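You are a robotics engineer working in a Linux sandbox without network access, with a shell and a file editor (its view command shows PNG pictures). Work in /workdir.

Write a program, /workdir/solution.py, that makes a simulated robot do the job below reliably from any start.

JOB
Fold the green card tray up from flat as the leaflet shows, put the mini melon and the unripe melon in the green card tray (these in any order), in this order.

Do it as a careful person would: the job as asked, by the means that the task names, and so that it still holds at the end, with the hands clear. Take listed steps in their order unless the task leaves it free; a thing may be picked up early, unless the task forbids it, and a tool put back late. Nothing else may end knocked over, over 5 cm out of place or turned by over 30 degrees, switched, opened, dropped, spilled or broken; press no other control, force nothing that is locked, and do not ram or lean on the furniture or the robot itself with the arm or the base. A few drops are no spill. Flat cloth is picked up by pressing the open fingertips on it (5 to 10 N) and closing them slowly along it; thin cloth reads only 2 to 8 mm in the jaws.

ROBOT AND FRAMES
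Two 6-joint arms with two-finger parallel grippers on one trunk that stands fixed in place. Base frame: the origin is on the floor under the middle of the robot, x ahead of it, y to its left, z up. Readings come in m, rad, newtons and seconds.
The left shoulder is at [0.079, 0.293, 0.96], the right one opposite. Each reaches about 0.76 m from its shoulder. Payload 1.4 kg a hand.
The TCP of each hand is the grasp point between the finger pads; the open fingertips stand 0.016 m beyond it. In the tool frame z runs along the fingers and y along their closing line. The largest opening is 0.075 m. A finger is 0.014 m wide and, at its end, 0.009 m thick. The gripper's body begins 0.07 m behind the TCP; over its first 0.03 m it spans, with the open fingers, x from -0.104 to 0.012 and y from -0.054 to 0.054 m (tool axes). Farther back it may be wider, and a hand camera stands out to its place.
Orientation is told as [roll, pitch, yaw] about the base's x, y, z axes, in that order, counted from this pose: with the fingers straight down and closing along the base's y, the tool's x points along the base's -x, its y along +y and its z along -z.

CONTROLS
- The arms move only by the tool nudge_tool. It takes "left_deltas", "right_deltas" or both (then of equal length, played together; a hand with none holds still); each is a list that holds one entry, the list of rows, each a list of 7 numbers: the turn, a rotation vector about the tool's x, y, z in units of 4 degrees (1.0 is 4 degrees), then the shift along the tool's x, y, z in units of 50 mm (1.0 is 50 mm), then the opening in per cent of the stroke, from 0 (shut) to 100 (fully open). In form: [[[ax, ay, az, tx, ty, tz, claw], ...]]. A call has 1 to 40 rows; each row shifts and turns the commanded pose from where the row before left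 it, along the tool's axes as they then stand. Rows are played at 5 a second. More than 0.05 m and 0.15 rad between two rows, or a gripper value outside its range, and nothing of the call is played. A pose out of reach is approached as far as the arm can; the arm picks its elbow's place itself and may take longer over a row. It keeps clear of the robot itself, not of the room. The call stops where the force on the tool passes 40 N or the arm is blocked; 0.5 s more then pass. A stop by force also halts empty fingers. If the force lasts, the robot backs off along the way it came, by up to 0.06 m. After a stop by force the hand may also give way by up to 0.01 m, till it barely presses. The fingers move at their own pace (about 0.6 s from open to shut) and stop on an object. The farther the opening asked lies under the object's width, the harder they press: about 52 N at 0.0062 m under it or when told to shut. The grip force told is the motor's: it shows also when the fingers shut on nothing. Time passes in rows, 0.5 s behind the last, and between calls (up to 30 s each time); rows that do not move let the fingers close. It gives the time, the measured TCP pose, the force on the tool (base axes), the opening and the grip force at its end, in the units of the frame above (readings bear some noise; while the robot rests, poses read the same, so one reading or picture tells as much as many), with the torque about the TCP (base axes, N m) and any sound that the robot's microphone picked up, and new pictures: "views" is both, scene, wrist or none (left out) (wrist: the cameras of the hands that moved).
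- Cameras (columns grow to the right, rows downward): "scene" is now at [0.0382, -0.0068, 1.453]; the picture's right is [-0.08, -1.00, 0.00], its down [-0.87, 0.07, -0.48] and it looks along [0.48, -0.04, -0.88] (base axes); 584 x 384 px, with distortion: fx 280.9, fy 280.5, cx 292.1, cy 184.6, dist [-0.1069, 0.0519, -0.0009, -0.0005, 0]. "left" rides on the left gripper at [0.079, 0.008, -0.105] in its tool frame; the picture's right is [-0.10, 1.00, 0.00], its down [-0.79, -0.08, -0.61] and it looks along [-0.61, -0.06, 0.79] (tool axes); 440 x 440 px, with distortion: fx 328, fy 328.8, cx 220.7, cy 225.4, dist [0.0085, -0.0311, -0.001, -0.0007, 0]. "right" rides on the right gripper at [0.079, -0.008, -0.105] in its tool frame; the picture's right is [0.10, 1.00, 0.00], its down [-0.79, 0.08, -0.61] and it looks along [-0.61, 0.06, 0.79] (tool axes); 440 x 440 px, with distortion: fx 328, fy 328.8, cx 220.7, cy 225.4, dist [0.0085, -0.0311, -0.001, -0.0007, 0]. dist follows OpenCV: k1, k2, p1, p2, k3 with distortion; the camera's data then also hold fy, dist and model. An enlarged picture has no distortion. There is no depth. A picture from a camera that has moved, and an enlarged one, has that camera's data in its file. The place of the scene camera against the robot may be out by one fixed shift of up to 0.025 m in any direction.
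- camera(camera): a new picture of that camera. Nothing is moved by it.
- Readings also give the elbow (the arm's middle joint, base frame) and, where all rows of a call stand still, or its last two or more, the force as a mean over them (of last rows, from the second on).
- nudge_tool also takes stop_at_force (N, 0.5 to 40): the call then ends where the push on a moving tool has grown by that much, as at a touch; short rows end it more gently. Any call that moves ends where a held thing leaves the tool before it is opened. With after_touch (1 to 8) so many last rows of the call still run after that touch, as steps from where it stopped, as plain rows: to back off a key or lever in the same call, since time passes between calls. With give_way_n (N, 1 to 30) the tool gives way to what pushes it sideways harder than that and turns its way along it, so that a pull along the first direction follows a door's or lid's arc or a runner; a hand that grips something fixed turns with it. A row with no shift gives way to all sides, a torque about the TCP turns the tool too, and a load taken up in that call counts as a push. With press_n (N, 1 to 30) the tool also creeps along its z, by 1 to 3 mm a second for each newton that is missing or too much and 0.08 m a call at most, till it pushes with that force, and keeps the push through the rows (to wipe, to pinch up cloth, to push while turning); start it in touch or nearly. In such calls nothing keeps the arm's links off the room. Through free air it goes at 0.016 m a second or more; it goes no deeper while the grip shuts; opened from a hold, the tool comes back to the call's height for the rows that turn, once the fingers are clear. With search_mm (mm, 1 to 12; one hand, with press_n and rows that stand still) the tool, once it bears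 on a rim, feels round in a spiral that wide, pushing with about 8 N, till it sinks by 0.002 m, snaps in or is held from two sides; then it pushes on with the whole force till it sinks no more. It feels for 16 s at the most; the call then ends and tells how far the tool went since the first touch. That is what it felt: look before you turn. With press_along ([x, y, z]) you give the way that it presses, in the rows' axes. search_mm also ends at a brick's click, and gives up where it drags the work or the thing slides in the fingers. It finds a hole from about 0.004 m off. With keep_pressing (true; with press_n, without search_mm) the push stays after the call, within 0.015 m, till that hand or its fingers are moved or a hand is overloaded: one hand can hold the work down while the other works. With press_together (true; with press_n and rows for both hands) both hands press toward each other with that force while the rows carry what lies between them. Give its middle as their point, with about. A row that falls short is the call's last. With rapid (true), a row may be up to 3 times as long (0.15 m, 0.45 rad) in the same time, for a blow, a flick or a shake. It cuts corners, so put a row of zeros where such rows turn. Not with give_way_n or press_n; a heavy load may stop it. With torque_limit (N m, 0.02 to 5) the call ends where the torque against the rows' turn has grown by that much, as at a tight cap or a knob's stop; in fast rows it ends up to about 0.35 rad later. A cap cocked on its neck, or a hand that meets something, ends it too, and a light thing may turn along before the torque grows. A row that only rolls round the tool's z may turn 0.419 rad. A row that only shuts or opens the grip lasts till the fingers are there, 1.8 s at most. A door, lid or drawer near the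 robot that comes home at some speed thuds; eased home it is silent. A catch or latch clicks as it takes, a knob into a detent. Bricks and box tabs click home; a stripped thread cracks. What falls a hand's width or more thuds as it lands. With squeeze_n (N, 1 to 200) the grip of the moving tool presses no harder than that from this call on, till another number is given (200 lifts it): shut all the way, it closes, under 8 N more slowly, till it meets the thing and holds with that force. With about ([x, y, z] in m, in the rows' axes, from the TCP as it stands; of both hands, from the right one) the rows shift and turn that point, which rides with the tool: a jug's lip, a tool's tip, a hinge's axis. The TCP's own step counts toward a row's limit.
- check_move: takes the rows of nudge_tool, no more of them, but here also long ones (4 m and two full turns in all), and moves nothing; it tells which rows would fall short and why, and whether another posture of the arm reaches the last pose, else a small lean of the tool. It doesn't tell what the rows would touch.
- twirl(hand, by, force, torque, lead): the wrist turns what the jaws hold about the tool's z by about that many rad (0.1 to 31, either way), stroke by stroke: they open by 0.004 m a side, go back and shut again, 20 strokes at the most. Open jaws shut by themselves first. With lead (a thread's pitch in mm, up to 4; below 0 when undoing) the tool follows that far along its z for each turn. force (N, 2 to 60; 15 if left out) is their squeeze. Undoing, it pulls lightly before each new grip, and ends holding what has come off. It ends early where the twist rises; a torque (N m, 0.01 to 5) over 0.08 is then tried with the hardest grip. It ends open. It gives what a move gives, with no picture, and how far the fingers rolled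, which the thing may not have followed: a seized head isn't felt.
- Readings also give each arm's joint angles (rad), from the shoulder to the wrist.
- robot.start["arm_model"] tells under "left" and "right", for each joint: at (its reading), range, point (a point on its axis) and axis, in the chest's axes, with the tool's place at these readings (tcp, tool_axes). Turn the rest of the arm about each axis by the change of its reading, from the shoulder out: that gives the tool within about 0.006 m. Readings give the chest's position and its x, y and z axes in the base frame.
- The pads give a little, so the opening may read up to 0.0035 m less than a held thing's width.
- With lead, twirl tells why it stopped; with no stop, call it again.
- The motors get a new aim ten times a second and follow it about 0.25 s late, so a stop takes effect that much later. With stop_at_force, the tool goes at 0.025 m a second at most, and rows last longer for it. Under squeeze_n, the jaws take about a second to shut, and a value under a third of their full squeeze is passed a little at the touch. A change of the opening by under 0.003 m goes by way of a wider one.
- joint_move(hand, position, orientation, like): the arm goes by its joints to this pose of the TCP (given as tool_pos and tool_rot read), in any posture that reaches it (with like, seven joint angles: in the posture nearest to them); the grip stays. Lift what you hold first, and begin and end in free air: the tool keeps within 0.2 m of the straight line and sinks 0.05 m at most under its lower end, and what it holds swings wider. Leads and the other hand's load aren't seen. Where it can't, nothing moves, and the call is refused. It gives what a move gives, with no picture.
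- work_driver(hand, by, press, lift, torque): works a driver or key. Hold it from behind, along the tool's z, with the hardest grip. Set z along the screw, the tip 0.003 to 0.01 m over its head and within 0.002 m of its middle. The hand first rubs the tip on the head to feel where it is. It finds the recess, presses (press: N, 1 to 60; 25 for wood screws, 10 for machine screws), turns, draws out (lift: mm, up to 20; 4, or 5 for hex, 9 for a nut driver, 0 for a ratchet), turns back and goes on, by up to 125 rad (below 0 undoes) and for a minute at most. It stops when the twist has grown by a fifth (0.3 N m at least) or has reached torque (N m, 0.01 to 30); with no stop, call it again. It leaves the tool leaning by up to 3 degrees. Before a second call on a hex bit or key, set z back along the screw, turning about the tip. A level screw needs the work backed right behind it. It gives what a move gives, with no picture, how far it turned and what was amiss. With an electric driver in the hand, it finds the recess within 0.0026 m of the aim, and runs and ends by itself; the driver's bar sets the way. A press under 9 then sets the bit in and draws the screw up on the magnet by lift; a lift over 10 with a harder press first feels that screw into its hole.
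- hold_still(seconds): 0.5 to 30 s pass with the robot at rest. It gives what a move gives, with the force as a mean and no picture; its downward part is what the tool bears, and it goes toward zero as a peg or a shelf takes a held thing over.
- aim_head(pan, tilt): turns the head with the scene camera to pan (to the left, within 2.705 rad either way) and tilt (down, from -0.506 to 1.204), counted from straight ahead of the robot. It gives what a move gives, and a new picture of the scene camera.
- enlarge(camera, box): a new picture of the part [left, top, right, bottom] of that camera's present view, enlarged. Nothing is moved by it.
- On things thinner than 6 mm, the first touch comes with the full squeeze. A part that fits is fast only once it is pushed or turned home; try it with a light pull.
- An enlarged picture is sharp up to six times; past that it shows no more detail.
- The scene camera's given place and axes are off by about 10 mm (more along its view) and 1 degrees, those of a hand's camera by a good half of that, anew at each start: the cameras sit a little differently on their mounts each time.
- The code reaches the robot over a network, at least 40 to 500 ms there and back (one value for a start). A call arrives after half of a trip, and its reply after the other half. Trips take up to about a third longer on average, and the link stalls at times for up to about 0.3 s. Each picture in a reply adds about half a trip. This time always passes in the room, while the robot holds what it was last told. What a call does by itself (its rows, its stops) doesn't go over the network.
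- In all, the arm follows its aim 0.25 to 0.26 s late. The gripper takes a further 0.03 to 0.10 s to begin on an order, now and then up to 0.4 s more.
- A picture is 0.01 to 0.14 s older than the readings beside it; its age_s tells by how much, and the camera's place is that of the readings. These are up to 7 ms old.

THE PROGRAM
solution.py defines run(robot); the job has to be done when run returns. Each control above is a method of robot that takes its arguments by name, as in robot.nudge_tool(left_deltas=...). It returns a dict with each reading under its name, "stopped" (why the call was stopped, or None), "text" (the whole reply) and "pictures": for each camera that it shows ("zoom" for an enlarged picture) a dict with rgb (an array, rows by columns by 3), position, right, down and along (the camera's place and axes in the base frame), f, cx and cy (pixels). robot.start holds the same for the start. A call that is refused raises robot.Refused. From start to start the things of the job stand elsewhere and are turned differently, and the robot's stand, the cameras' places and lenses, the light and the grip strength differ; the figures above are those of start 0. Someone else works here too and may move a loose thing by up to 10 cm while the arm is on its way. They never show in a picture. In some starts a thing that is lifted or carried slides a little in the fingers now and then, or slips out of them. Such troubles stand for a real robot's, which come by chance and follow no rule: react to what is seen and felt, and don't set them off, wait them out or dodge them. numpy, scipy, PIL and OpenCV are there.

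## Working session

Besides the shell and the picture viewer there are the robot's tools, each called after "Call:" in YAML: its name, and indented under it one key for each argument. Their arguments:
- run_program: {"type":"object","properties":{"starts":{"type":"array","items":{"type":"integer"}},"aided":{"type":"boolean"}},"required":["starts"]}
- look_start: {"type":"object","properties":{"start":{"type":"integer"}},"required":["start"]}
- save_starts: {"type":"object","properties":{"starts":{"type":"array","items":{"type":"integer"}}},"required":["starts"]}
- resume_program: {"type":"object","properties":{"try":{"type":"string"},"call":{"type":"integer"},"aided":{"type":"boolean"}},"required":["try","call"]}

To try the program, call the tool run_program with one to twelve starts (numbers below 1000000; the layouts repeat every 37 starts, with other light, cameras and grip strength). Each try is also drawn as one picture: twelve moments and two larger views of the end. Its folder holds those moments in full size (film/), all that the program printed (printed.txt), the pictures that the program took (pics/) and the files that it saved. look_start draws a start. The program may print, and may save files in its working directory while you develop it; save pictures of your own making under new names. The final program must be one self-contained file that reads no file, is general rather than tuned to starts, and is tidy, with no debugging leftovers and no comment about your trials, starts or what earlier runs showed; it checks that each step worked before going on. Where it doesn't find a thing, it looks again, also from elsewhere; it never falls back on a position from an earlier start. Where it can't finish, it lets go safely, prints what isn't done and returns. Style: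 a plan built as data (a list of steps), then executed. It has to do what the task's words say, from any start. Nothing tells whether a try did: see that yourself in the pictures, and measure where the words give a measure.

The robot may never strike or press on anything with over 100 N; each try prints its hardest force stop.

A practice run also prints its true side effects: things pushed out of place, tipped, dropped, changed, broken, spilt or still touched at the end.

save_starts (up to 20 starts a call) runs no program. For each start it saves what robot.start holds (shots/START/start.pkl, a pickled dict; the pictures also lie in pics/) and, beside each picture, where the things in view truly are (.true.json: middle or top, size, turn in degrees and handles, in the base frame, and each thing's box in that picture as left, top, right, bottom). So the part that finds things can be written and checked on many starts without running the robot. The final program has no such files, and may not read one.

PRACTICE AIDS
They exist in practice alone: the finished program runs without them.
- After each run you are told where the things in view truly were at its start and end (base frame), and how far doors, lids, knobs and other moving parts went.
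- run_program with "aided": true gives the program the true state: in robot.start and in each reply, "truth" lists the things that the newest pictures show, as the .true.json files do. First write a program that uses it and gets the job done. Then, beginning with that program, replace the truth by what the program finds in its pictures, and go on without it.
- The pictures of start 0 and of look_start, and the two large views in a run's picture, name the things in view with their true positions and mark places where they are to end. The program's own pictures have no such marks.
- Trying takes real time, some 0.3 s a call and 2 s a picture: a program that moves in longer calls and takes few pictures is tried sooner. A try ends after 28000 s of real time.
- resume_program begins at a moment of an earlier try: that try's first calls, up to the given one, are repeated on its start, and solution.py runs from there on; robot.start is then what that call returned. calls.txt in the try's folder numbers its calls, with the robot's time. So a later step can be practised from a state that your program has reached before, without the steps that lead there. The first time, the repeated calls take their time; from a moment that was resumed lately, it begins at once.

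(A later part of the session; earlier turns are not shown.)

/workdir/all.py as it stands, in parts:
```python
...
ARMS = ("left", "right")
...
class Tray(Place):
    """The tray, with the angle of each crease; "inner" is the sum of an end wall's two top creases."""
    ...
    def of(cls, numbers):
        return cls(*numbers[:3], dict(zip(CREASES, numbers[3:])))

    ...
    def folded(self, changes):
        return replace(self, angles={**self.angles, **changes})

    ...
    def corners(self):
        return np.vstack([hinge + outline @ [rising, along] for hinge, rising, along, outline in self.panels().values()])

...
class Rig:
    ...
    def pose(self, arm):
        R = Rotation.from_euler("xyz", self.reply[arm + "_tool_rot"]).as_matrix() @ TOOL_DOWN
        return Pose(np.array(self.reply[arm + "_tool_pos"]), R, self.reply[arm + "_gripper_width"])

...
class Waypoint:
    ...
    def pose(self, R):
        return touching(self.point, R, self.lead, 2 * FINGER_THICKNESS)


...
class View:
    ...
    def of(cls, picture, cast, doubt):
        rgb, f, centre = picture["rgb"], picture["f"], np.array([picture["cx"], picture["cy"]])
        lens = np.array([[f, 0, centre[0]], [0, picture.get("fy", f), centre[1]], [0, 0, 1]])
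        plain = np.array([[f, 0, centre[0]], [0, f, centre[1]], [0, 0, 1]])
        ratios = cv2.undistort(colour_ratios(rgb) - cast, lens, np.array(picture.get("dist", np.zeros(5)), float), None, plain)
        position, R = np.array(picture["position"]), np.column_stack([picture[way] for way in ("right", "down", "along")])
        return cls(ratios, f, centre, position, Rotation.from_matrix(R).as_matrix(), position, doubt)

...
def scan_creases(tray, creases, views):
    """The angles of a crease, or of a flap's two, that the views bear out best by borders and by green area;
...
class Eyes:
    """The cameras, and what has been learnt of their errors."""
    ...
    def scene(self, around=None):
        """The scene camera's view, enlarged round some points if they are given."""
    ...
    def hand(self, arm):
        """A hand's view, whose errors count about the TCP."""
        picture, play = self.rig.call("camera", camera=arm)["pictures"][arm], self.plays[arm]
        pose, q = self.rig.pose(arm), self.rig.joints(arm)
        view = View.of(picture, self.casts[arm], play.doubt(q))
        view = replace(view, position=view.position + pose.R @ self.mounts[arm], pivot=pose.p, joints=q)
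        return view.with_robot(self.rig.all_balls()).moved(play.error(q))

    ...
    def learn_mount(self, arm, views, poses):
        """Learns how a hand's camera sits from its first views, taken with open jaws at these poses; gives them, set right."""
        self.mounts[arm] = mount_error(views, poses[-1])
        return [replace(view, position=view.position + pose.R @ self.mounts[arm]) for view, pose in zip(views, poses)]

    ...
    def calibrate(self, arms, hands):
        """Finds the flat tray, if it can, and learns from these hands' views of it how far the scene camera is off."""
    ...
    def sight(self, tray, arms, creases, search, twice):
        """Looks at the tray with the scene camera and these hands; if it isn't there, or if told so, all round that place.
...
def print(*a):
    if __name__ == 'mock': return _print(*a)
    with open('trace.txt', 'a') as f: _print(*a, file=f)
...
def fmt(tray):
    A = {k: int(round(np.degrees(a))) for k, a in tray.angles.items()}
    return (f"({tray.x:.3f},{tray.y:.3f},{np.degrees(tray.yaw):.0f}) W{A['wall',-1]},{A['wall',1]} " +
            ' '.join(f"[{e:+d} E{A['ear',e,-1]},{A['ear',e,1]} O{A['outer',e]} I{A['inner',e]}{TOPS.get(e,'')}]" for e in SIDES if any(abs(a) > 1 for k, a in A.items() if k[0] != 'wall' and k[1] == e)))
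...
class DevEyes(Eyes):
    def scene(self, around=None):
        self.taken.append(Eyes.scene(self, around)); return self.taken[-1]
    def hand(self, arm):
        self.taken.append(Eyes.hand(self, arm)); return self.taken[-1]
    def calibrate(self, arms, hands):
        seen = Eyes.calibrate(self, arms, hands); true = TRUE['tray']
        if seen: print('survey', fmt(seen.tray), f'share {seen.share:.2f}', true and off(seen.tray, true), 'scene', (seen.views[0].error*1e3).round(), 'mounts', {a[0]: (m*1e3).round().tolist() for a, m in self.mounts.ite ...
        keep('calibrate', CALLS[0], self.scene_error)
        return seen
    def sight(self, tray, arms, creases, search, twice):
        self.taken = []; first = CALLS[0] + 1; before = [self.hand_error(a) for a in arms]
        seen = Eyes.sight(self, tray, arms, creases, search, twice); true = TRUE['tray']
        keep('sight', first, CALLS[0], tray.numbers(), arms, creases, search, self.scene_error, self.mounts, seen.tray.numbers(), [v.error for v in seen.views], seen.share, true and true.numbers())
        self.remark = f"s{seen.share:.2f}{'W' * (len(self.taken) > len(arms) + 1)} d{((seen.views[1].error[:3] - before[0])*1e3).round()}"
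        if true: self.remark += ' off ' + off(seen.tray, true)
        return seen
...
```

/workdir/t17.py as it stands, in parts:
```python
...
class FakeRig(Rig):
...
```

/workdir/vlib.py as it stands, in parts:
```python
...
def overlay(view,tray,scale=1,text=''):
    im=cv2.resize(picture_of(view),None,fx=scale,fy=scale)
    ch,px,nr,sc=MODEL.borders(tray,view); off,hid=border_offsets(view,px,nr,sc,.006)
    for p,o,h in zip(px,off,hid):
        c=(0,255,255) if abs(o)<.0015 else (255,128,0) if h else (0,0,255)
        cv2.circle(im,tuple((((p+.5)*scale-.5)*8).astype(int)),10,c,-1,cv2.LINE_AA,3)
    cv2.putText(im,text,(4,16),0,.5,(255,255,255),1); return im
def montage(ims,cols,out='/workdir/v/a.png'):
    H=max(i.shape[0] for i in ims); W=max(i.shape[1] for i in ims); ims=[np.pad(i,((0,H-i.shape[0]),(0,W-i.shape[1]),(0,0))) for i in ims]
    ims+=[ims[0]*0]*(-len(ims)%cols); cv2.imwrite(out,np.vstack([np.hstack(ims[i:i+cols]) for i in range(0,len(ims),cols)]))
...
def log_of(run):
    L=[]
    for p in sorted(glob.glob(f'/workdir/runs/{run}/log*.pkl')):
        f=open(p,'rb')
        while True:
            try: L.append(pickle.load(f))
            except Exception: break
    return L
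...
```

View /workdir/v/a.png

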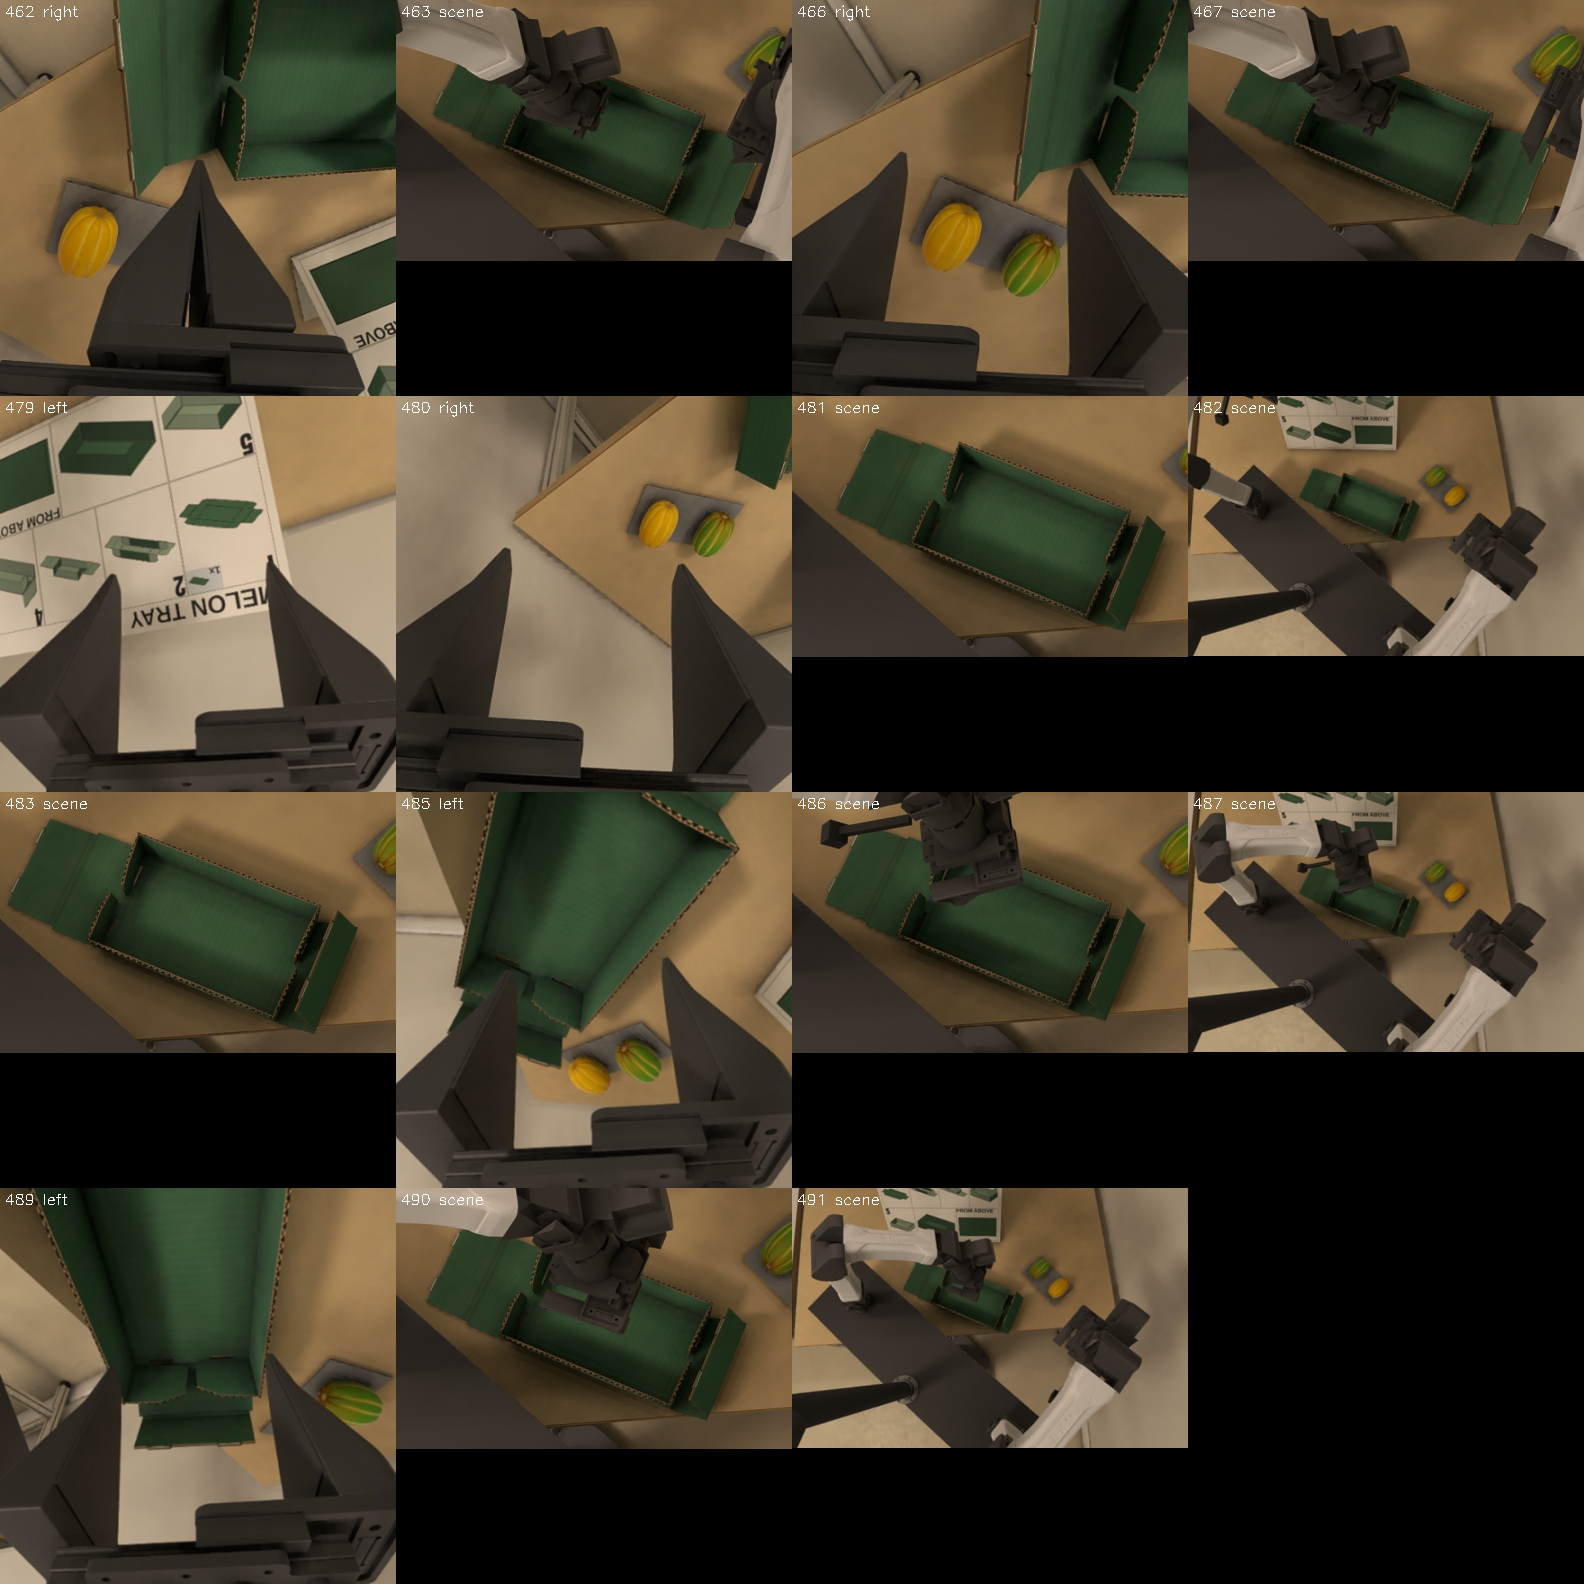

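```bash
cd /workdir; grep -n -A6 "STOP #470" runs/061_start346/trace.txt | cut -c1-200; cat vlib.py | head -60; cat > t73.py <<'E'
exec(open('t17.py').read().split("if __name__")[0])
import builtins
run,call=sys.argv[1],int(sys.argv[2])
_fit=fit_tray; ON=[False]
def fit_tray(tray,creases,views,errors):
    s=_fit(tray,creases,views,errors)
    if ON[0]: builtins.print('   from',fmt(tray),len(creases),'\n     ->',fmt(s.tray),f'share {s.share:.2f} merit {s.merit:.0f}',s.borne.round(),s.due.round())
    return s
Eyes.sight.__globals__['fit_tray']=fit_tray
L=log_of(run); FakeRig.N=int(run.split('start')[1]); rig=FakeRig(L); eyes=Eyes(rig); eyes.casts=rig.casts
last=next(it for it in L if it[0]=='calibrate')[1]; pics=[n for n in range(1,last+1) if rig.calls[n][5]]
arms=[];hands=[]
for arm in ARMS:
    V=[];P=[]
    for n in pics:
        if rig.calls[n][3]['camera']==arm: rig.span=[n]; V.append(eyes.hand(arm)); P.append(rig.pose(arm))
    for v in eyes.learn_mount(arm,V[-3:],P[-3:]): arms.append(arm); hands.append(v)
rig.span=pics; seen=eyes.calibrate(arms,hands)
for it in [it for it in L if it[0]=='sight']:
    _,first,last,guess,arms,creases,search,serr,mounts,got,errs,share,true=it
    if first<call: continue
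    rig.span=[n for n in range(first,last+1) if rig.calls[n][5]]
    ON[0]=True; g=Tray.of(guess); builtins.print(first,arms,creases,search); s=eyes.sight(g,arms,creases,search,True); builtins.print('=>',fmt(s.tray)); break
E
time python3 t73.py 061_start346 479
```

```text
133:   STOP #470 stopped in row 31 (right hand): the force on the tool passed its limit at 46 N (the readin
134-Trouble in trying to roll the inner wall of the right end over: the right hand was stopped: stopped in row 31 (right hand): the force on the tool passed its limit at 46 N (the readings are from af
135-   SEE l (0.335,0.036,-73) W85,89 [-1 E94,74 O-1 I1] [+1 E88,94 O64 I54] s0.62W d[0. 0. 0.]
136-== #483 980s roll the inner wall of the right end over
137-   aim l  s0.65W d[ 1. -1. -1.]
138-   MOVED the tray is not as it was l [-78.  -4. 155.] F[ 1. -0.  1.] w75.3
139-== #487 1017s straighten the near long wall
import sys, glob, json, pickle, time, types
src=''.join(open(f).read() for f in sorted(glob.glob('/workdir/src/*.py')))+open('/workdir/dev.py').read()
G={'__name__':'mock'}; sys.modules['mock']=types.ModuleType('mock'); exec(compile(src,'all.py','exec'),G); open('/workdir/all.py','w').write(src)
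globals().update({k:v for k,v in G.items() if not k.startswith('__') and k!='print'})
def load(path):
    j=json.load(open(path[:-4]+'.json')); j['rgb']=cv2.imread(path)[...,::-1].copy(); return j
def things(n): return {t['name'].replace('green card tray ',''):t for c in('scene','left','right') for t in json.load(open(f'/workdir/shots/{n}/pics/000_{c}.true.json'))['things']}
def start(n): return pickle.load(open(f'/workdir/shots/{n}/start.pkl','rb'))
def picture_of(view):
    g=view.ratios[...,2]; r=g-view.ratios[...,0]; b=r-view.ratios[...,1]
    return np.clip(np.exp(np.dstack([b,g,r]))-6,0,255).astype('u1')
def overlay(view,tray,scale=1,text=''):
    im=cv2.resize(picture_of(view),None,fx=scale,fy=scale)
    ch,px,nr,sc=MODEL.borders(tray,view); off,hid=border_offsets(view,px,nr,sc,.006)
    for p,o,h in zip(px,off,hid):
        c=(0,255,255) if abs(o)<.0015 else (255,128,0) if h else (0,0,255)
        cv2.circle(im,tuple((((p+.5)*scale-.5)*8).astype(int)),10,c,-1,cv2.LINE_AA,3)
    cv2.putText(im,text,(4,16),0,.5,(255,255,255),1); return im
def montage(ims,cols,out='/workdir/v/a.png'):
    H=max(i.shape[0] for i in ims); W=max(i.shape[1] for i in ims); ims=[np.pad(i,((0,H-i.shape[0]),(0,W-i.shape[1]),(0,0))) for i in ims]
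    ims+=[ims[0]*0]*(-len(ims)%cols); cv2.imwrite(out,np.vstack([np.hstack(ims[i:i+cols]) for i in range(0,len(ims),cols)]))
def pose_of(r,arm): return Pose(np.array(r[arm+'_tool_pos']),Rotation.from_euler('xyz',r[arm+'_tool_rot']).as_matrix()@TOOL_DOWN,r[arm+'_gripper_width'])
def log_of(run):
    L=[]
    for p in sorted(glob.glob(f'/workdir/runs/{run}/log*.pkl')):
        f=open(p,'rb')
        while True:
            try: L.append(pickle.load(f))
            except Exception: break
    return L
def decode(p): return {**p,'rgb':cv2.imdecode(np.frombuffer(p['rgb'],'u1'),1)}
def shots_of(run,L=None):
    """call number -> (camera, picture, reply)"""
    return {it[1]:(it[3]['camera'],it[5],it[4]) for it in L or log_of(run) if it[0]=='call' and it[5]}
def show(run,ns,cols=4,scale=1):
    S=shots_of(run); ims=[]
    for n in ns:
        im=cv2.resize(decode(S[n][1])['rgb'][...,::-1],None,fx=scale,fy=scale,interpolation=cv2.INTER_AREA).copy(); cv2.putText(im,f'{n} {S[n][0]}',(4,16),0,.5,(255,255,255),1); ims.append(im)
    return ims
def balls_of(r): return np.vstack([arm_balls(a,np.delete(r[a+'_joint angles'],2),r[a+'_gripper_width']) for a in ARMS])
def scene_view(n):
    st=start(n); T=things(n); true=tray_from_truth(T); pic=st['pictures']['scene']; v=View.of(pic,colour_cast(pic),np.full(6,.02)).with_robot(balls_of(st))
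    _,e=refine(true,np.full(13,1e-5),[v],[first_error(true,v,(.06,.06,.1))],[.03,.02,.012,.008,.005,.003]); return v.moved(e[0])
479 ('left', 'right') [('outer', 1), ('inner', 1), ('ear', -1, -1), ('ear', -1, 1)] False
   from (0.332,0.044,-73) W86,88 [-1 E89,95 O-2 I1] [+1 E88,94 O90 I180] 4 
     -> (0.335,0.037,-73) W85,89 [-1 E93,71 O-1 I1] [+1 E88,95 O65 I53] share 0.57 merit 66 [216.   0.   6.] [363.   0.  26.]
   from (0.359,0.020,-68) W86,88 [-1 E89,95 O-2 I1] [+1 E88,94 O90 I180] 4 
     -> (0.343,0.015,-73) W85,89 [-1 E0,12 O-3 I0] [+1 E88,94 O86 I180] share 0.47 merit 25 [145.   0.  19.] [305.   0.  43.]
   from (0.359,0.020,-68) W86,88 [-1 E89,95 O-2 I1] [+1 E88,94 O90 I180] 6 
     -> (0.350,0.019,-73) W85,88 [-1 E-12,21 O-3 I0] [+1 E88,94 O85 I180] share 0.23 merit -69 [74.  0. 19.] [346.   0.  59.]
   from (0.335,0.037,-73) W86,88 [-1 E89,95 O-2 I1] [+1 E88,94 O90 I180] 6 
     -> (0.336,0.036,-73) W85,89 [-1 E89,73 O-1 I1] [+1 E88,94 O66 I78] share 0.57 merit 62 [204.   0.   4.] [339.   0.  24.]
=> (0.335,0.037,-73) W85,89 [-1 E93,71 O-1 I1] [+1 E88,95 O65 I53]
real	0m55.244s
user	0m50.472s
sys	0m4.401s
```

```bash
cd /workdir; cat >> t73.py <<'E'
if len(sys.argv)>3:
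    hands=[eyes.hand(a) for a in arms]; views=[eyes.scene(g.corners()),*hands]; still=[np.zeros(6)]*len(views)
    for o,i in ((32,33),(25,90),(0,0)):
        fit_tray(g.folded({('outer',1):np.radians(o),('inner',1):np.radians(i)}),creases,views,still)
    sc=scan_creases(g,[('outer',1),('inner',1)],views); builtins.print('scan first',fmt(sc)); s=fit_tray(sc,creases,views,still)
    montage([overlay(s.views[0],s.tray,2)],1)
E
time python3 t73.py 061_start346 479 x | tail -10
```

```text
=> (0.335,0.037,-73) W85,89 [-1 E93,71 O-1 I1] [+1 E88,95 O65 I53]
   from (0.332,0.044,-73) W86,88 [-1 E89,95 O-2 I1] [+1 E88,94 O32 I33] 4 
     -> (0.335,0.039,-73) W85,89 [-1 E94,76 O-1 I1] [+1 E89,93 O63 I28] share 0.59 merit 86 [259.   0.   9.] [416.   0.  40.]
   from (0.332,0.044,-73) W86,88 [-1 E89,95 O-2 I1] [+1 E88,94 O25 I90] 4 
     -> (0.335,0.038,-73) W85,89 [-1 E93,71 O-1 I1] [+1 E90,91 O63 I27] share 0.61 merit 96 [272.   0.  11.] [426.   0.  41.]
   from (0.332,0.044,-73) W86,88 [-1 E89,95 O-2 I1] [+1 E88,94 O0 I0] 4 
     -> (0.335,0.038,-73) W85,89 [-1 E93,71 O-1 I1] [+1 E90,91 O63 I27] share 0.60 merit 94 [269.   0.  11.] [423.   0.  41.]
scan first (0.332,0.044,-73) W86,88 [-1 E89,95 O-2 I1] [+1 E88,94 O55 I90]
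   from (0.332,0.044,-73) W86,88 [-1 E89,95 O-2 I1] [+1 E88,94 O55 I90] 4 
     -> (0.329,0.056,-73) W85,89 [-1 E89,109 O-2 I1] [+1 E87,95 O43 I76] share 0.80 merit 177 [324.   0.  32.] [408.   0.  39.]
real	1m25.742s
user	1m22.110s
sys	0m3.520s
```

```bash
cd /workdir; for r in runs/05[6-9]_* runs/06*; do [ -f $r/trace.txt ] && echo "$(basename $r) $(grep -E '^   pinched|HEARD|^== .*(roll the inner|seat)' $r/trace.txt | sed -E 's/.*pinched.* w([0-9.]+).*/\1/; s/.*HEARD (.*)/[\1]/; s/^== .*(roll|seat).*/|\1/' | sed 's/click/c/g' | tr '\n' ' ')"; done | cut -c1-220; nproc
```

```text
056_start114 |roll 8.3 8.5 8.4 [c, c] |roll 8.5 [c, c] 
056_start117 |roll 8.6 8.4 8.3 8.6 8.6 |seat 8.4 9.0 8.5 8.9 8.8 [c, c] |roll 8.5 8.2 8.3 8.3 [c, c] 
056_start121 
056_start122 |roll 8.6 [c, c] 9.1 |roll 8.5 [c, c] 
056_start123 |roll 8.2 [c, c] |roll 8.2 [c, c] 
056_start124 
056_start125 |roll 8.2 8.7 8.1 8.4 8.7 [c, c] |roll 8.1 [c, c] 
056_start128 |roll 8.4 [c, c] |roll 8.4 [c, c] 
056_start131 |roll 15.5 15.7 10.3 9.6 9.9 |seat |roll 60.3 60.9 60.4 60.1 60.7 |roll 
056_start137 |roll 8.3 [c, c] |roll 8.7 [c, c] 
056_start139 |roll 8.5 [c, c] |roll 8.3 [c, c] 
056_start146 
058_start186 |roll 8.3 [c, c] |roll 8.5 8.5 8.4 [c, c] 
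058_start192 |roll 8.4 8.7 8.2 [c, c] |roll 9.0 8.8 8.3 [c, c] 
058_start198 |roll 8.2 [c, c] |roll 8.2 [c, c] 
058_start200 |roll 8.3 [c, c] |roll 9.4 9.8 8.6 [c, c] 
058_start201 |roll 8.3 [c, c] |roll 8.5 [c, c] 
058_start203 |roll 8.1 8.9 8.6 [c, c] |roll 8.3 [c, c] 
058_start208 |roll 8.4 8.5 8.5 8.3 8.7 [c, c] |roll 8.3 8.8 8.3 [c, c] 
058_start209 |roll 8.4 [c, c] |roll 8.5 [c, c] 
058_start210 |roll 11.7 11.6 8.4 [c, c] |roll 8.3 9.4 [c, c] 
058_start215 
058_start216 |roll 8.3 8.4 8.2 8.1 8.5 [c, c] |roll 8.2 [c, c] 
058_start218 |roll 12.0 12.3 9.3 9.0 9.3 [c, c] |roll 8.1 8.7 8.3 8.8 8.7 |seat 8.3 8.4 8.5 8.6 8.6 |seat 8.5 8.8 8.6 8.5 8.7 
059_start300 |roll 8.5 [c, c] |roll 8.2 [c, c] 
059_start301 |roll 8.7 [c, c] |roll 8.2 [c, c] 
059_start302 |roll 8.1 [c, c] 8.7 |roll 8.3 [c, c] 
059_start303 |roll 9.2 8.4 9.2 8.7 [c, c] |roll 8.3 [c, c] 
059_start304 |roll 8.5 9.0 8.5 [c, c] |roll 8.7 8.6 8.6 8.2 8.6 |seat 8.4 8.6 8.7 8.2 8.9 |seat 8.6 8.7 8.3 8.1 8.9 
059_start305 |roll 8.4 8.4 8.2 8.9 8.5 [c, c] |roll 8.1 [c, c] 
059_start306 |roll 8.7 8.6 8.4 [c, c] |roll 8.4 [c, c] 
059_start307 |roll 8.5 [c, c] |roll 11.6 11.1 8.3 [c, c] [thud] 
059_start308 |roll 8.2 [c, c] |roll 8.8 8.8 8.3 [c, c] 
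059_start309 
059_start310 |roll 8.5 [c, c] |roll 8.5 [c, c] 
059_start311 |roll 8.7 8.5 8.3 8.1 8.8 [c, c] |roll 8.4 9.3 8.4 [c, c] 
060_start304 |roll 8.3 [c, c] |roll 8.3 [c, c] 
060_start309 |roll |roll |roll 29.0 33.8 39.3 35.8 32.4 30.0 |roll 
060_start310 |roll 8.3 [c, c] |roll 8.4 8.3 [c, c] 
060_start88 |roll 8.0 [c, c] |roll 8.3 8.3 [c, c] 
061_start312 |roll 8.4 [c, c] |roll 8.4 [c, c] 
061_start313 |roll 8.2 [c, c] |roll |roll 8.9 [c, c] 
061_start314 |roll 8.1 [c, c] |roll 8.5 [c, c] 
061_start315 |roll 8.2 [c, c] |roll |roll 8.6 [c, c] 
061_start316 |roll 8.1 [c, c] |roll 8.3 [c, c] 
061_start317 |roll 8.8 [c, c] |roll 8.1 [c, c] 
061_start318 |roll 8.2 [c, c] |roll 9.3 8.2 [c, c] 
061_start319 |roll 8.3 8.4 [c, c] |roll 9.1 8.3 [c, c] 
061_start320 |roll 8.3 [c, c] |roll 9.3 8.6 [c, c] 
061_start321 |roll 11.8 8.3 [c, c] |roll 15.9 8.3 [c, c] 
061_start346 |roll |roll |roll 0.0 0.1 0.1 0.0 0.0 0.1 |seat 2.3 2.2 2.0 2.0 2.0 2.1 |seat 2.1 2.3 1.9 2.5 2.1 2.1 |roll 8.3 [c, c] 
061_start347 |roll 8.4 8.3 [c, c] |roll 8.2 [c, c] 
2
```

```bash
cd /workdir; for r in runs/06[01]_* runs/059_*; do echo "$(basename $r) $(grep -oE ' s0\.[0-9]+W?' $r/trace.txt | awk '{v=substr($1,2,4)+0; n++; if($1~/W/) w++; if(v<0.7) l++} END{print n, w+0, l+0}') $(grep -oE ' s0\.[0-6][0-9]W?' $r/trace.txt | tr -d '\n' | cut -c1-100)"; done; cat runs/061_start313/printed.txt runs/061_start315/printed.txt | cut -c1-300; python3 tr.py 061 313 | grep -A2 "STOP" | cut -c1-600; python3 tr.py 061 315 | grep -A2 STOP | cut -c1-600
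```

```text
060_start304 79 12 0 
060_start309 79 11 0 
060_start310 66 11 0 
060_start88 58 5 0 
061_start312 57 3 0 
061_start313 61 5 0 
061_start314 68 9 1  s0.67W
061_start315 87 15 6  s0.64W s0.54W s0.54W s0.63W s0.58W s0.64W
061_start316 69 13 5  s0.66W s0.67W s0.63W s0.60W s0.68W
061_start317 55 2 0 
061_start318 58 4 0 
061_start319 57 4 0 
061_start320 58 4 0 
061_start321 66 6 0 
061_start346 124 38 28  s0.65W s0.62W s0.65W s0.64W s0.64W s0.53W s0.57W s0.53W s0.63W s0.60W s0.65W s0.65W s0.61W s0.62W s
061_start347 58 4 0 
059_start300 56 3 0 
059_start301 66 6 0 
059_start302 63 7 1  s0.68W
059_start303 61 9 2  s0.69W s0.66W
059_start304 85 14 0 
059_start305 57 5 2  s0.63W s0.63W
059_start306 70 14 3  s0.67W s0.64W s0.67W
059_start307 87 13 5  s0.55W s0.66W s0.65W s0.53W s0.67W
059_start308 88 8 0 
059_start309 19 6 0 
059_start310 72 14 0 
059_start311 71 6 1  s0.69W
#401 818s roll inner wall of left end over; hold [81 -3] l at [-192 -8 89] z(.00,.00) x-90; STOP #417 stopped in row 31 (left hand): held thing left tool; commanded pose is now the; !! left hand was stopped: stopped in row 31 (left hand): held thing left tool; commanded pose is now measured one; SEE l (.391,.079,-85) W87,93 [-1 E93,98 O58 I71] [+1 E96,93 O91 I180] s.87W
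#429 864s roll inner wall of left end over; hold [83 -1] l at [-134 -7 88] z(.00,.32) x-90; pushed l [-115 -8 20] F[1 0 2] w29.9; pinched l [-124 -7 22] F[3 2 0] w8.9; pressed l [-124 -7 16] F[0 -5 17] w9.4; pressed l [-124 -5 10] F[-1 -4 17] w9.4; HEARD click, click; pressed l [-125 -4 6] F[-1 -4 16] w9.1; pressed rim l [-129 -11 54] F[-1 -3 28] w.4
#463 947s pick up unripe melon; melons m [.765 -.21 .771] u [.674 -.172 .771]; grasp r 0/0 tilt 38 slope 20 cam -.5 skew 7; close [2 3 -2] False; grasp r 0/0 tilt 41 slope 12 cam -.6 skew 9; stage 1 lag [2 1 1] now [2 2 1] r [302 219 67] F[-2 -6 0] w74.9; close [2 2 -6] False; grasp r 0/0 tilt 41 slope 12 cam -.6 skew 12; stage 2 lag [0 1 -1] now [0 1 0] r [289 234 39] F[-0 -10 2] w74.9; close [0 0 0] False; grasp r 0/0 tilt 41 slope 12 cam -.6 skew 10; stage 3 lag [-1 1 -2] now [1 -0 3] r [277 246 20] F[2 -10 5] w74.9; gripped r [276 246 19] F[-0 -7 3] w53.8; risen r [279 249 95] F[-0 9 -2] w
#581 1190s roll inner wall of left end over; hold [78 -2] l at [-201 2 83] z(.00,.00) x-90; STOP #588 stopped in row 31 (left hand): held thing left tool; commanded pose is now the; !! left hand was stopped: stopped in row 31 (left hand): held thing left tool; commanded pose is now measured one; SEE l (.389,.185,-96) W91,90 [-1 E90,94 O58 I78] [+1 E86,93 O90 I180] s.87W
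#601 1222s roll inner wall of left end over; hold [81 0] l at [-127 2 91] z(.00,.32) x-90; pushed l [-106 3 27] F[1 -2 4] w29.4; pinched l [-114 3 29] F[0 1 1] w8.6; HEARD click, click; pressed l [-115 3 23] F[1 -4 21] w9.5; pressed rim l [-118 -4 60] F[0 -3 27] w.0
#633 1291s slide tray nearer
```

```bash
cd /workdir; cat src/a_arm.py
```

```text
"""Folds a roll-end card tray up from its flat blank and puts two melons into it."""
from collections import Counter, defaultdict
from contextlib import suppress
from dataclasses import dataclass, field, replace
from functools import partial
from itertools import islice, product
from typing import Callable

import cv2
import numpy as np
from scipy.optimize import least_squares
from scipy.spatial.transform import Rotation

# ------------------------------------------------------------------ geometry
# Vectors lie along an array's last axis, so most functions here take one item or many.

UP = np.array([0.0, 0.0, 1.0])
TOOL_DOWN = np.diag([-1.0, 1.0, -1.0])
TABLE = 0.740


class StepFailed(Exception):
    """A step could not be carried out."""


def each(values):
    """Numbers, made ready to scale as many vectors."""
    return np.asarray(values)[..., None]


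def dot(a, b):
    return (a * b).sum(-1)


def length(v):
    return np.linalg.norm(v, axis=-1)


def unit(v):
    return v / each(length(v))


def turn(vector):
    """Rotation matrix of a rotation vector."""
    return cv2.Rodrigues(np.asarray(vector, float))[0]


def turn_vector(matrix):
    return Rotation.from_matrix(matrix).as_rotvec()


def squared_turn(a, b):
    """About the square of the angle between two sets of axes."""
    return 3 - (a * b).sum((-2, -1))


def heading(angle):
    return np.stack([np.cos(angle), np.sin(angle), np.zeros_like(angle)], -1)


def axes(z, x):
    """Tool axes with the fingers along z and the camera's side as near to x as can be."""
    z = unit(z)
    x = unit(x - z * each(dot(x, z)))
    return np.stack([x, np.cross(z, x), z], -1)


# ------------------------------------------------------------------ the arms

ARMS = ("left", "right")
OTHER = {"left": "right", "right": "left"}
MIRROR = {"left": -1, "right": 1}
ARM_BASE = {"left": np.array([0.06, 0.3, 0.96]), "right": np.array([0.06, -0.3, 0.96])}
SHOULDER, UPPER_ARM, FOREARM, WRIST, ELBOW_BEND = 0.02, 0.264, 0.2523, 0.0741, 0.24
WRIST_TO_TCP = np.array([0.0441, 0.0, 0.1662])
JOINT_LOW = np.array([-2.583, -1.536, ELBOW_BEND + 0.1, -1.536, 0.035, -2.01])
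JOINT_HIGH = np.array([3.019, 2.059, 3.054, 1.536, 3.107, 2.01])
JOINT_STIFFNESS = np.array([200.0, 200.0, 200.0, 20.0, 20.0, 20.0])
FINGERTIP = np.array([0.0, 0.0, 0.016])
FINGER_WIDTH, FINGER_THICKNESS, FULL_OPENING = 0.014, 0.009, 0.075


@dataclass
class Pose:
    """Place and axes of a hand's TCP, and the opening of its jaws."""
    p: np.ndarray
    R: np.ndarray
    opening: float = 0.0

    def shifted(self, by):
        return Pose(self.p + by, self.R, self.opening)

    def opened(self, opening):
        return Pose(self.p, self.R, opening)

    @property
    def tip(self):
        return self.p + self.R @ FINGERTIP


def joints_for(arm, pose):
    """The six joint angles that give a pose; not numbers where it is too far."""
    wrist = pose.p - pose.R @ WRIST_TO_TCP - ARM_BASE[arm]
    swing = np.arctan2(wrist[..., 1], wrist[..., 0])
    out, z = heading(swing), pose.R[..., 2]
    yaw = np.arcsin(np.clip(dot(z, heading(swing + np.pi / 2)), -1, 1))
    pitch = np.arctan2(dot(z, out), z[..., 2]) % (2 * np.pi)
    ahead = dot(wrist, out) - SHOULDER - WRIST * np.sin(pitch)
    above = wrist[..., 2] - WRIST * np.cos(pitch)
    cosine = (ahead ** 2 + above ** 2 - UPPER_ARM ** 2 - FOREARM ** 2) / (2 * UPPER_ARM * FOREARM)
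    elbow = np.arccos(np.where(np.abs(cosine) <= 1, cosine, np.nan))
    shoulder = np.arctan2(ahead, above) - np.arctan2(FOREARM * np.sin(elbow), UPPER_ARM + FOREARM * cosine)
    unrolled = out * each(np.cos(pitch)) - UP * each(np.sin(pitch))
    roll = np.arctan2(-dot(unrolled, pose.R[..., 1]), dot(unrolled, pose.R[..., 0]))
    m = MIRROR[arm]
    return np.stack([m * swing, shoulder, elbow + ELBOW_BEND, pitch - shoulder - elbow - ELBOW_BEND,
                     np.pi / 2 - m * yaw, m * roll], -1)


def joint_room(q):
    """How far the nearest joint is from the end of its range."""
    return np.nan_to_num(np.minimum(q - JOINT_LOW, JOINT_HIGH - q).min(-1), nan=-1.0)


def spare_reach(q):
    """About how much farther the arm could stretch."""
    return 0.0645 * ((q[..., 2] - ELBOW_BEND) ** 2 - (JOINT_LOW[2] - ELBOW_BEND) ** 2)


def chain(arm, q, opening=0.0):
    """The pose at these joint angles, with a point on each joint's axis and the axes."""
    m, q = MIRROR[arm], np.moveaxis(q, -1, 0)
    out, side = heading(m * q[0]), heading(m * q[0] + np.pi / 2)

    def link(angle):
        return out * each(np.sin(angle)) + UP * each(np.cos(angle))

    pitch, yaw, roll = q[1] + q[2] + q[3], each(m * (np.pi / 2 - q[4])), each(m * q[5])
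    shoulder = ARM_BASE[arm] + SHOULDER * out
    elbow = shoulder + UPPER_ARM * link(q[1])
    wrist = elbow + FOREARM * link(q[1] + q[2] - ELBOW_BEND)
    centre = wrist + WRIST * link(pitch)
    unrolled, z = link(pitch + np.pi / 2), link(pitch) * np.cos(yaw) + side * np.sin(yaw)
    R = axes(z, unrolled * np.cos(roll) + np.cross(z, unrolled) * np.sin(roll))
    return (Pose(centre + R @ WRIST_TO_TCP, R, opening),
            np.stack([shoulder - SHOULDER * out, shoulder, elbow, wrist, centre, centre]),
            np.stack([m * np.cross(out, side), side, side, side, m * unrolled, m * z]))


def pushing_joints(arm, pose, force):
    """The aim under which the soft joints hold this pose and push with the fingertips."""
    q = joints_for(arm, pose)
    _, points, directions = chain(arm, q)
    return q + np.moveaxis(dot(directions, np.cross(pose.tip - points, force)), 0, -1) / JOINT_STIFFNESS


def pushing(arm, pose, force):
    q = pushing_joints(arm, pose, force)
    return pose if np.isnan(q).any() else chain(arm, q, pose.opening)[0]


def raised(arm, q, height):
    """Joint angles on the way up till the fingertips are this high: straight up, but by the shoulder alone where that would
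    stretch the elbow or bend the wrist too far, for then the arm follows poorly."""
    way, pose = [q], chain(arm, q)[0]
    while pose.tip[2] < height and len(way) < 12:
        q = joints_for(arm, pose.shifted(UP * 0.025))
        easy = joint_room(q) > 0.05 and q[2] > min(way[0][2], 0.6) and q[3] < 1.26
        way.append(q if easy else way[-1] - [0, 0.05, 0, 0, 0, 0])
        pose = chain(arm, way[-1])[0]
    return way


def joint_way(corners):
    """Joint angles in small steps along straight lines between the corners."""
    way = [corners[0]]
    for a, b in zip(corners, corners[1:]):
        count = int(np.ceil(np.abs((b - a) / [0.08, 0.08, 0.1, 0.12, 0.12, 0.13]).max()))
        way += [a + (b - a) * (k + 1) / count for k in range(count)]
    return np.array(way)


def ball_row(start, end, radius, count):
    centres = np.linspace(start, end, count, axis=-2)
    return np.concatenate([centres, np.full_like(centres[..., :1], radius)], -1)


FINGER_BALLS = np.vstack([ball_row((0, 0.0045, 0.010), (0, 0.0045, -0.012), 0.007, 3),
                          ball_row((-0.008, 0.0085, -0.025), (-0.008, 0.0135, -0.06), 0.014, 3),
                          ball_row((-0.02, 0.0075, -0.018), (-0.09, 0.0135, -0.06), 0.012, 5)])
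HAND_BALLS = np.vstack([FINGER_BALLS, FINGER_BALLS * [1, -1, 1, 1],
                        *(ball_row((-0.089, y, -0.085), (-0.003, y, -0.085), 0.017, 5) for y in (-0.039, 0, 0.039)),
                        ball_row((0.02, 0, -0.1), (0.06, 0, -0.105), 0.008, 4), [[0.083, 0, -0.11, 0.02]],
                        ball_row((-0.044, 0, -0.11), (-0.044, 0, -0.166), 0.036, 3)])
FINGERS_END, HAND_END = 2 * len(FINGER_BALLS), len(HAND_BALLS)
BALL_SIDES = np.sign(HAND_BALLS[:, 1]) * (np.arange(HAND_END) < FINGERS_END)


def arm_balls(arm, q, opening):
    """Balls (x, y, z, radius) that fill the arm: first the fingers, then the hand's body and the links."""
    pose, (_, shoulder, elbow, wrist, centre, _), directions = chain(arm, q)
    local = HAND_BALLS[:, :3] + each(each(opening) * BALL_SIDES) * [0, 0.5, 0]
    hand = pose.p[..., None, :] + local @ np.swapaxes(pose.R, -1, -2)
    along = unit(wrist - elbow)
    knee = elbow + 0.06 * (along * np.sin(ELBOW_BEND) + np.cross(along, directions[1]) * np.cos(ELBOW_BEND))
    return np.concatenate([np.concatenate([hand, np.ones_like(hand[..., :1]) * HAND_BALLS[:, 3:]], -1),
                           ball_row(centre, centre - 0.076 * MIRROR[arm] * directions[4], 0.04, 3),
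                           ball_row(centre, wrist, 0.04, 3), ball_row(wrist, knee, 0.04, 8),
                           ball_row(knee, elbow, 0.051, 2), ball_row(elbow, shoulder, 0.04, 7)], -2)


def ball_gaps(a, b):
    """The gap of each ball in a to each in b."""
    square = each(dot(a[..., :3], a[..., :3])) + dot(b[:, :3], b[:, :3]) - 2 * a[..., :3] @ b[:, :3].T
    return np.sqrt(np.maximum(square, 0)) - a[..., 3:] - b[:, 3]


def gap_between(a, b):
    """The least gap of each set of balls in a to the set b."""
    return ball_gaps(a, b).min((-2, -1))


def overhang(R, lead):
    """The angle by which the leading side of the shut fingers hangs over; a card's edge sticks under it."""
    edges = R @ np.array([(x, y, -1) for x in (0, -1) for y in (-0.27, 0.27)]).T
    return np.arctan2(lead @ edges, UP @ edges).max(-1)


def touching(point, R, lead, thickness):
    """The pose in which a fingertip this thick reaches down to a point's height and, along lead, just up to it."""
    below, ahead = (each(np.abs(way @ R[..., :2]) @ [FINGER_WIDTH / 2, thickness / 2]) for way in (UP, lead))
    return Pose(point - R @ FINGERTIP + UP * below - lead * ahead, R, np.zeros(R.shape[:-2]))
```

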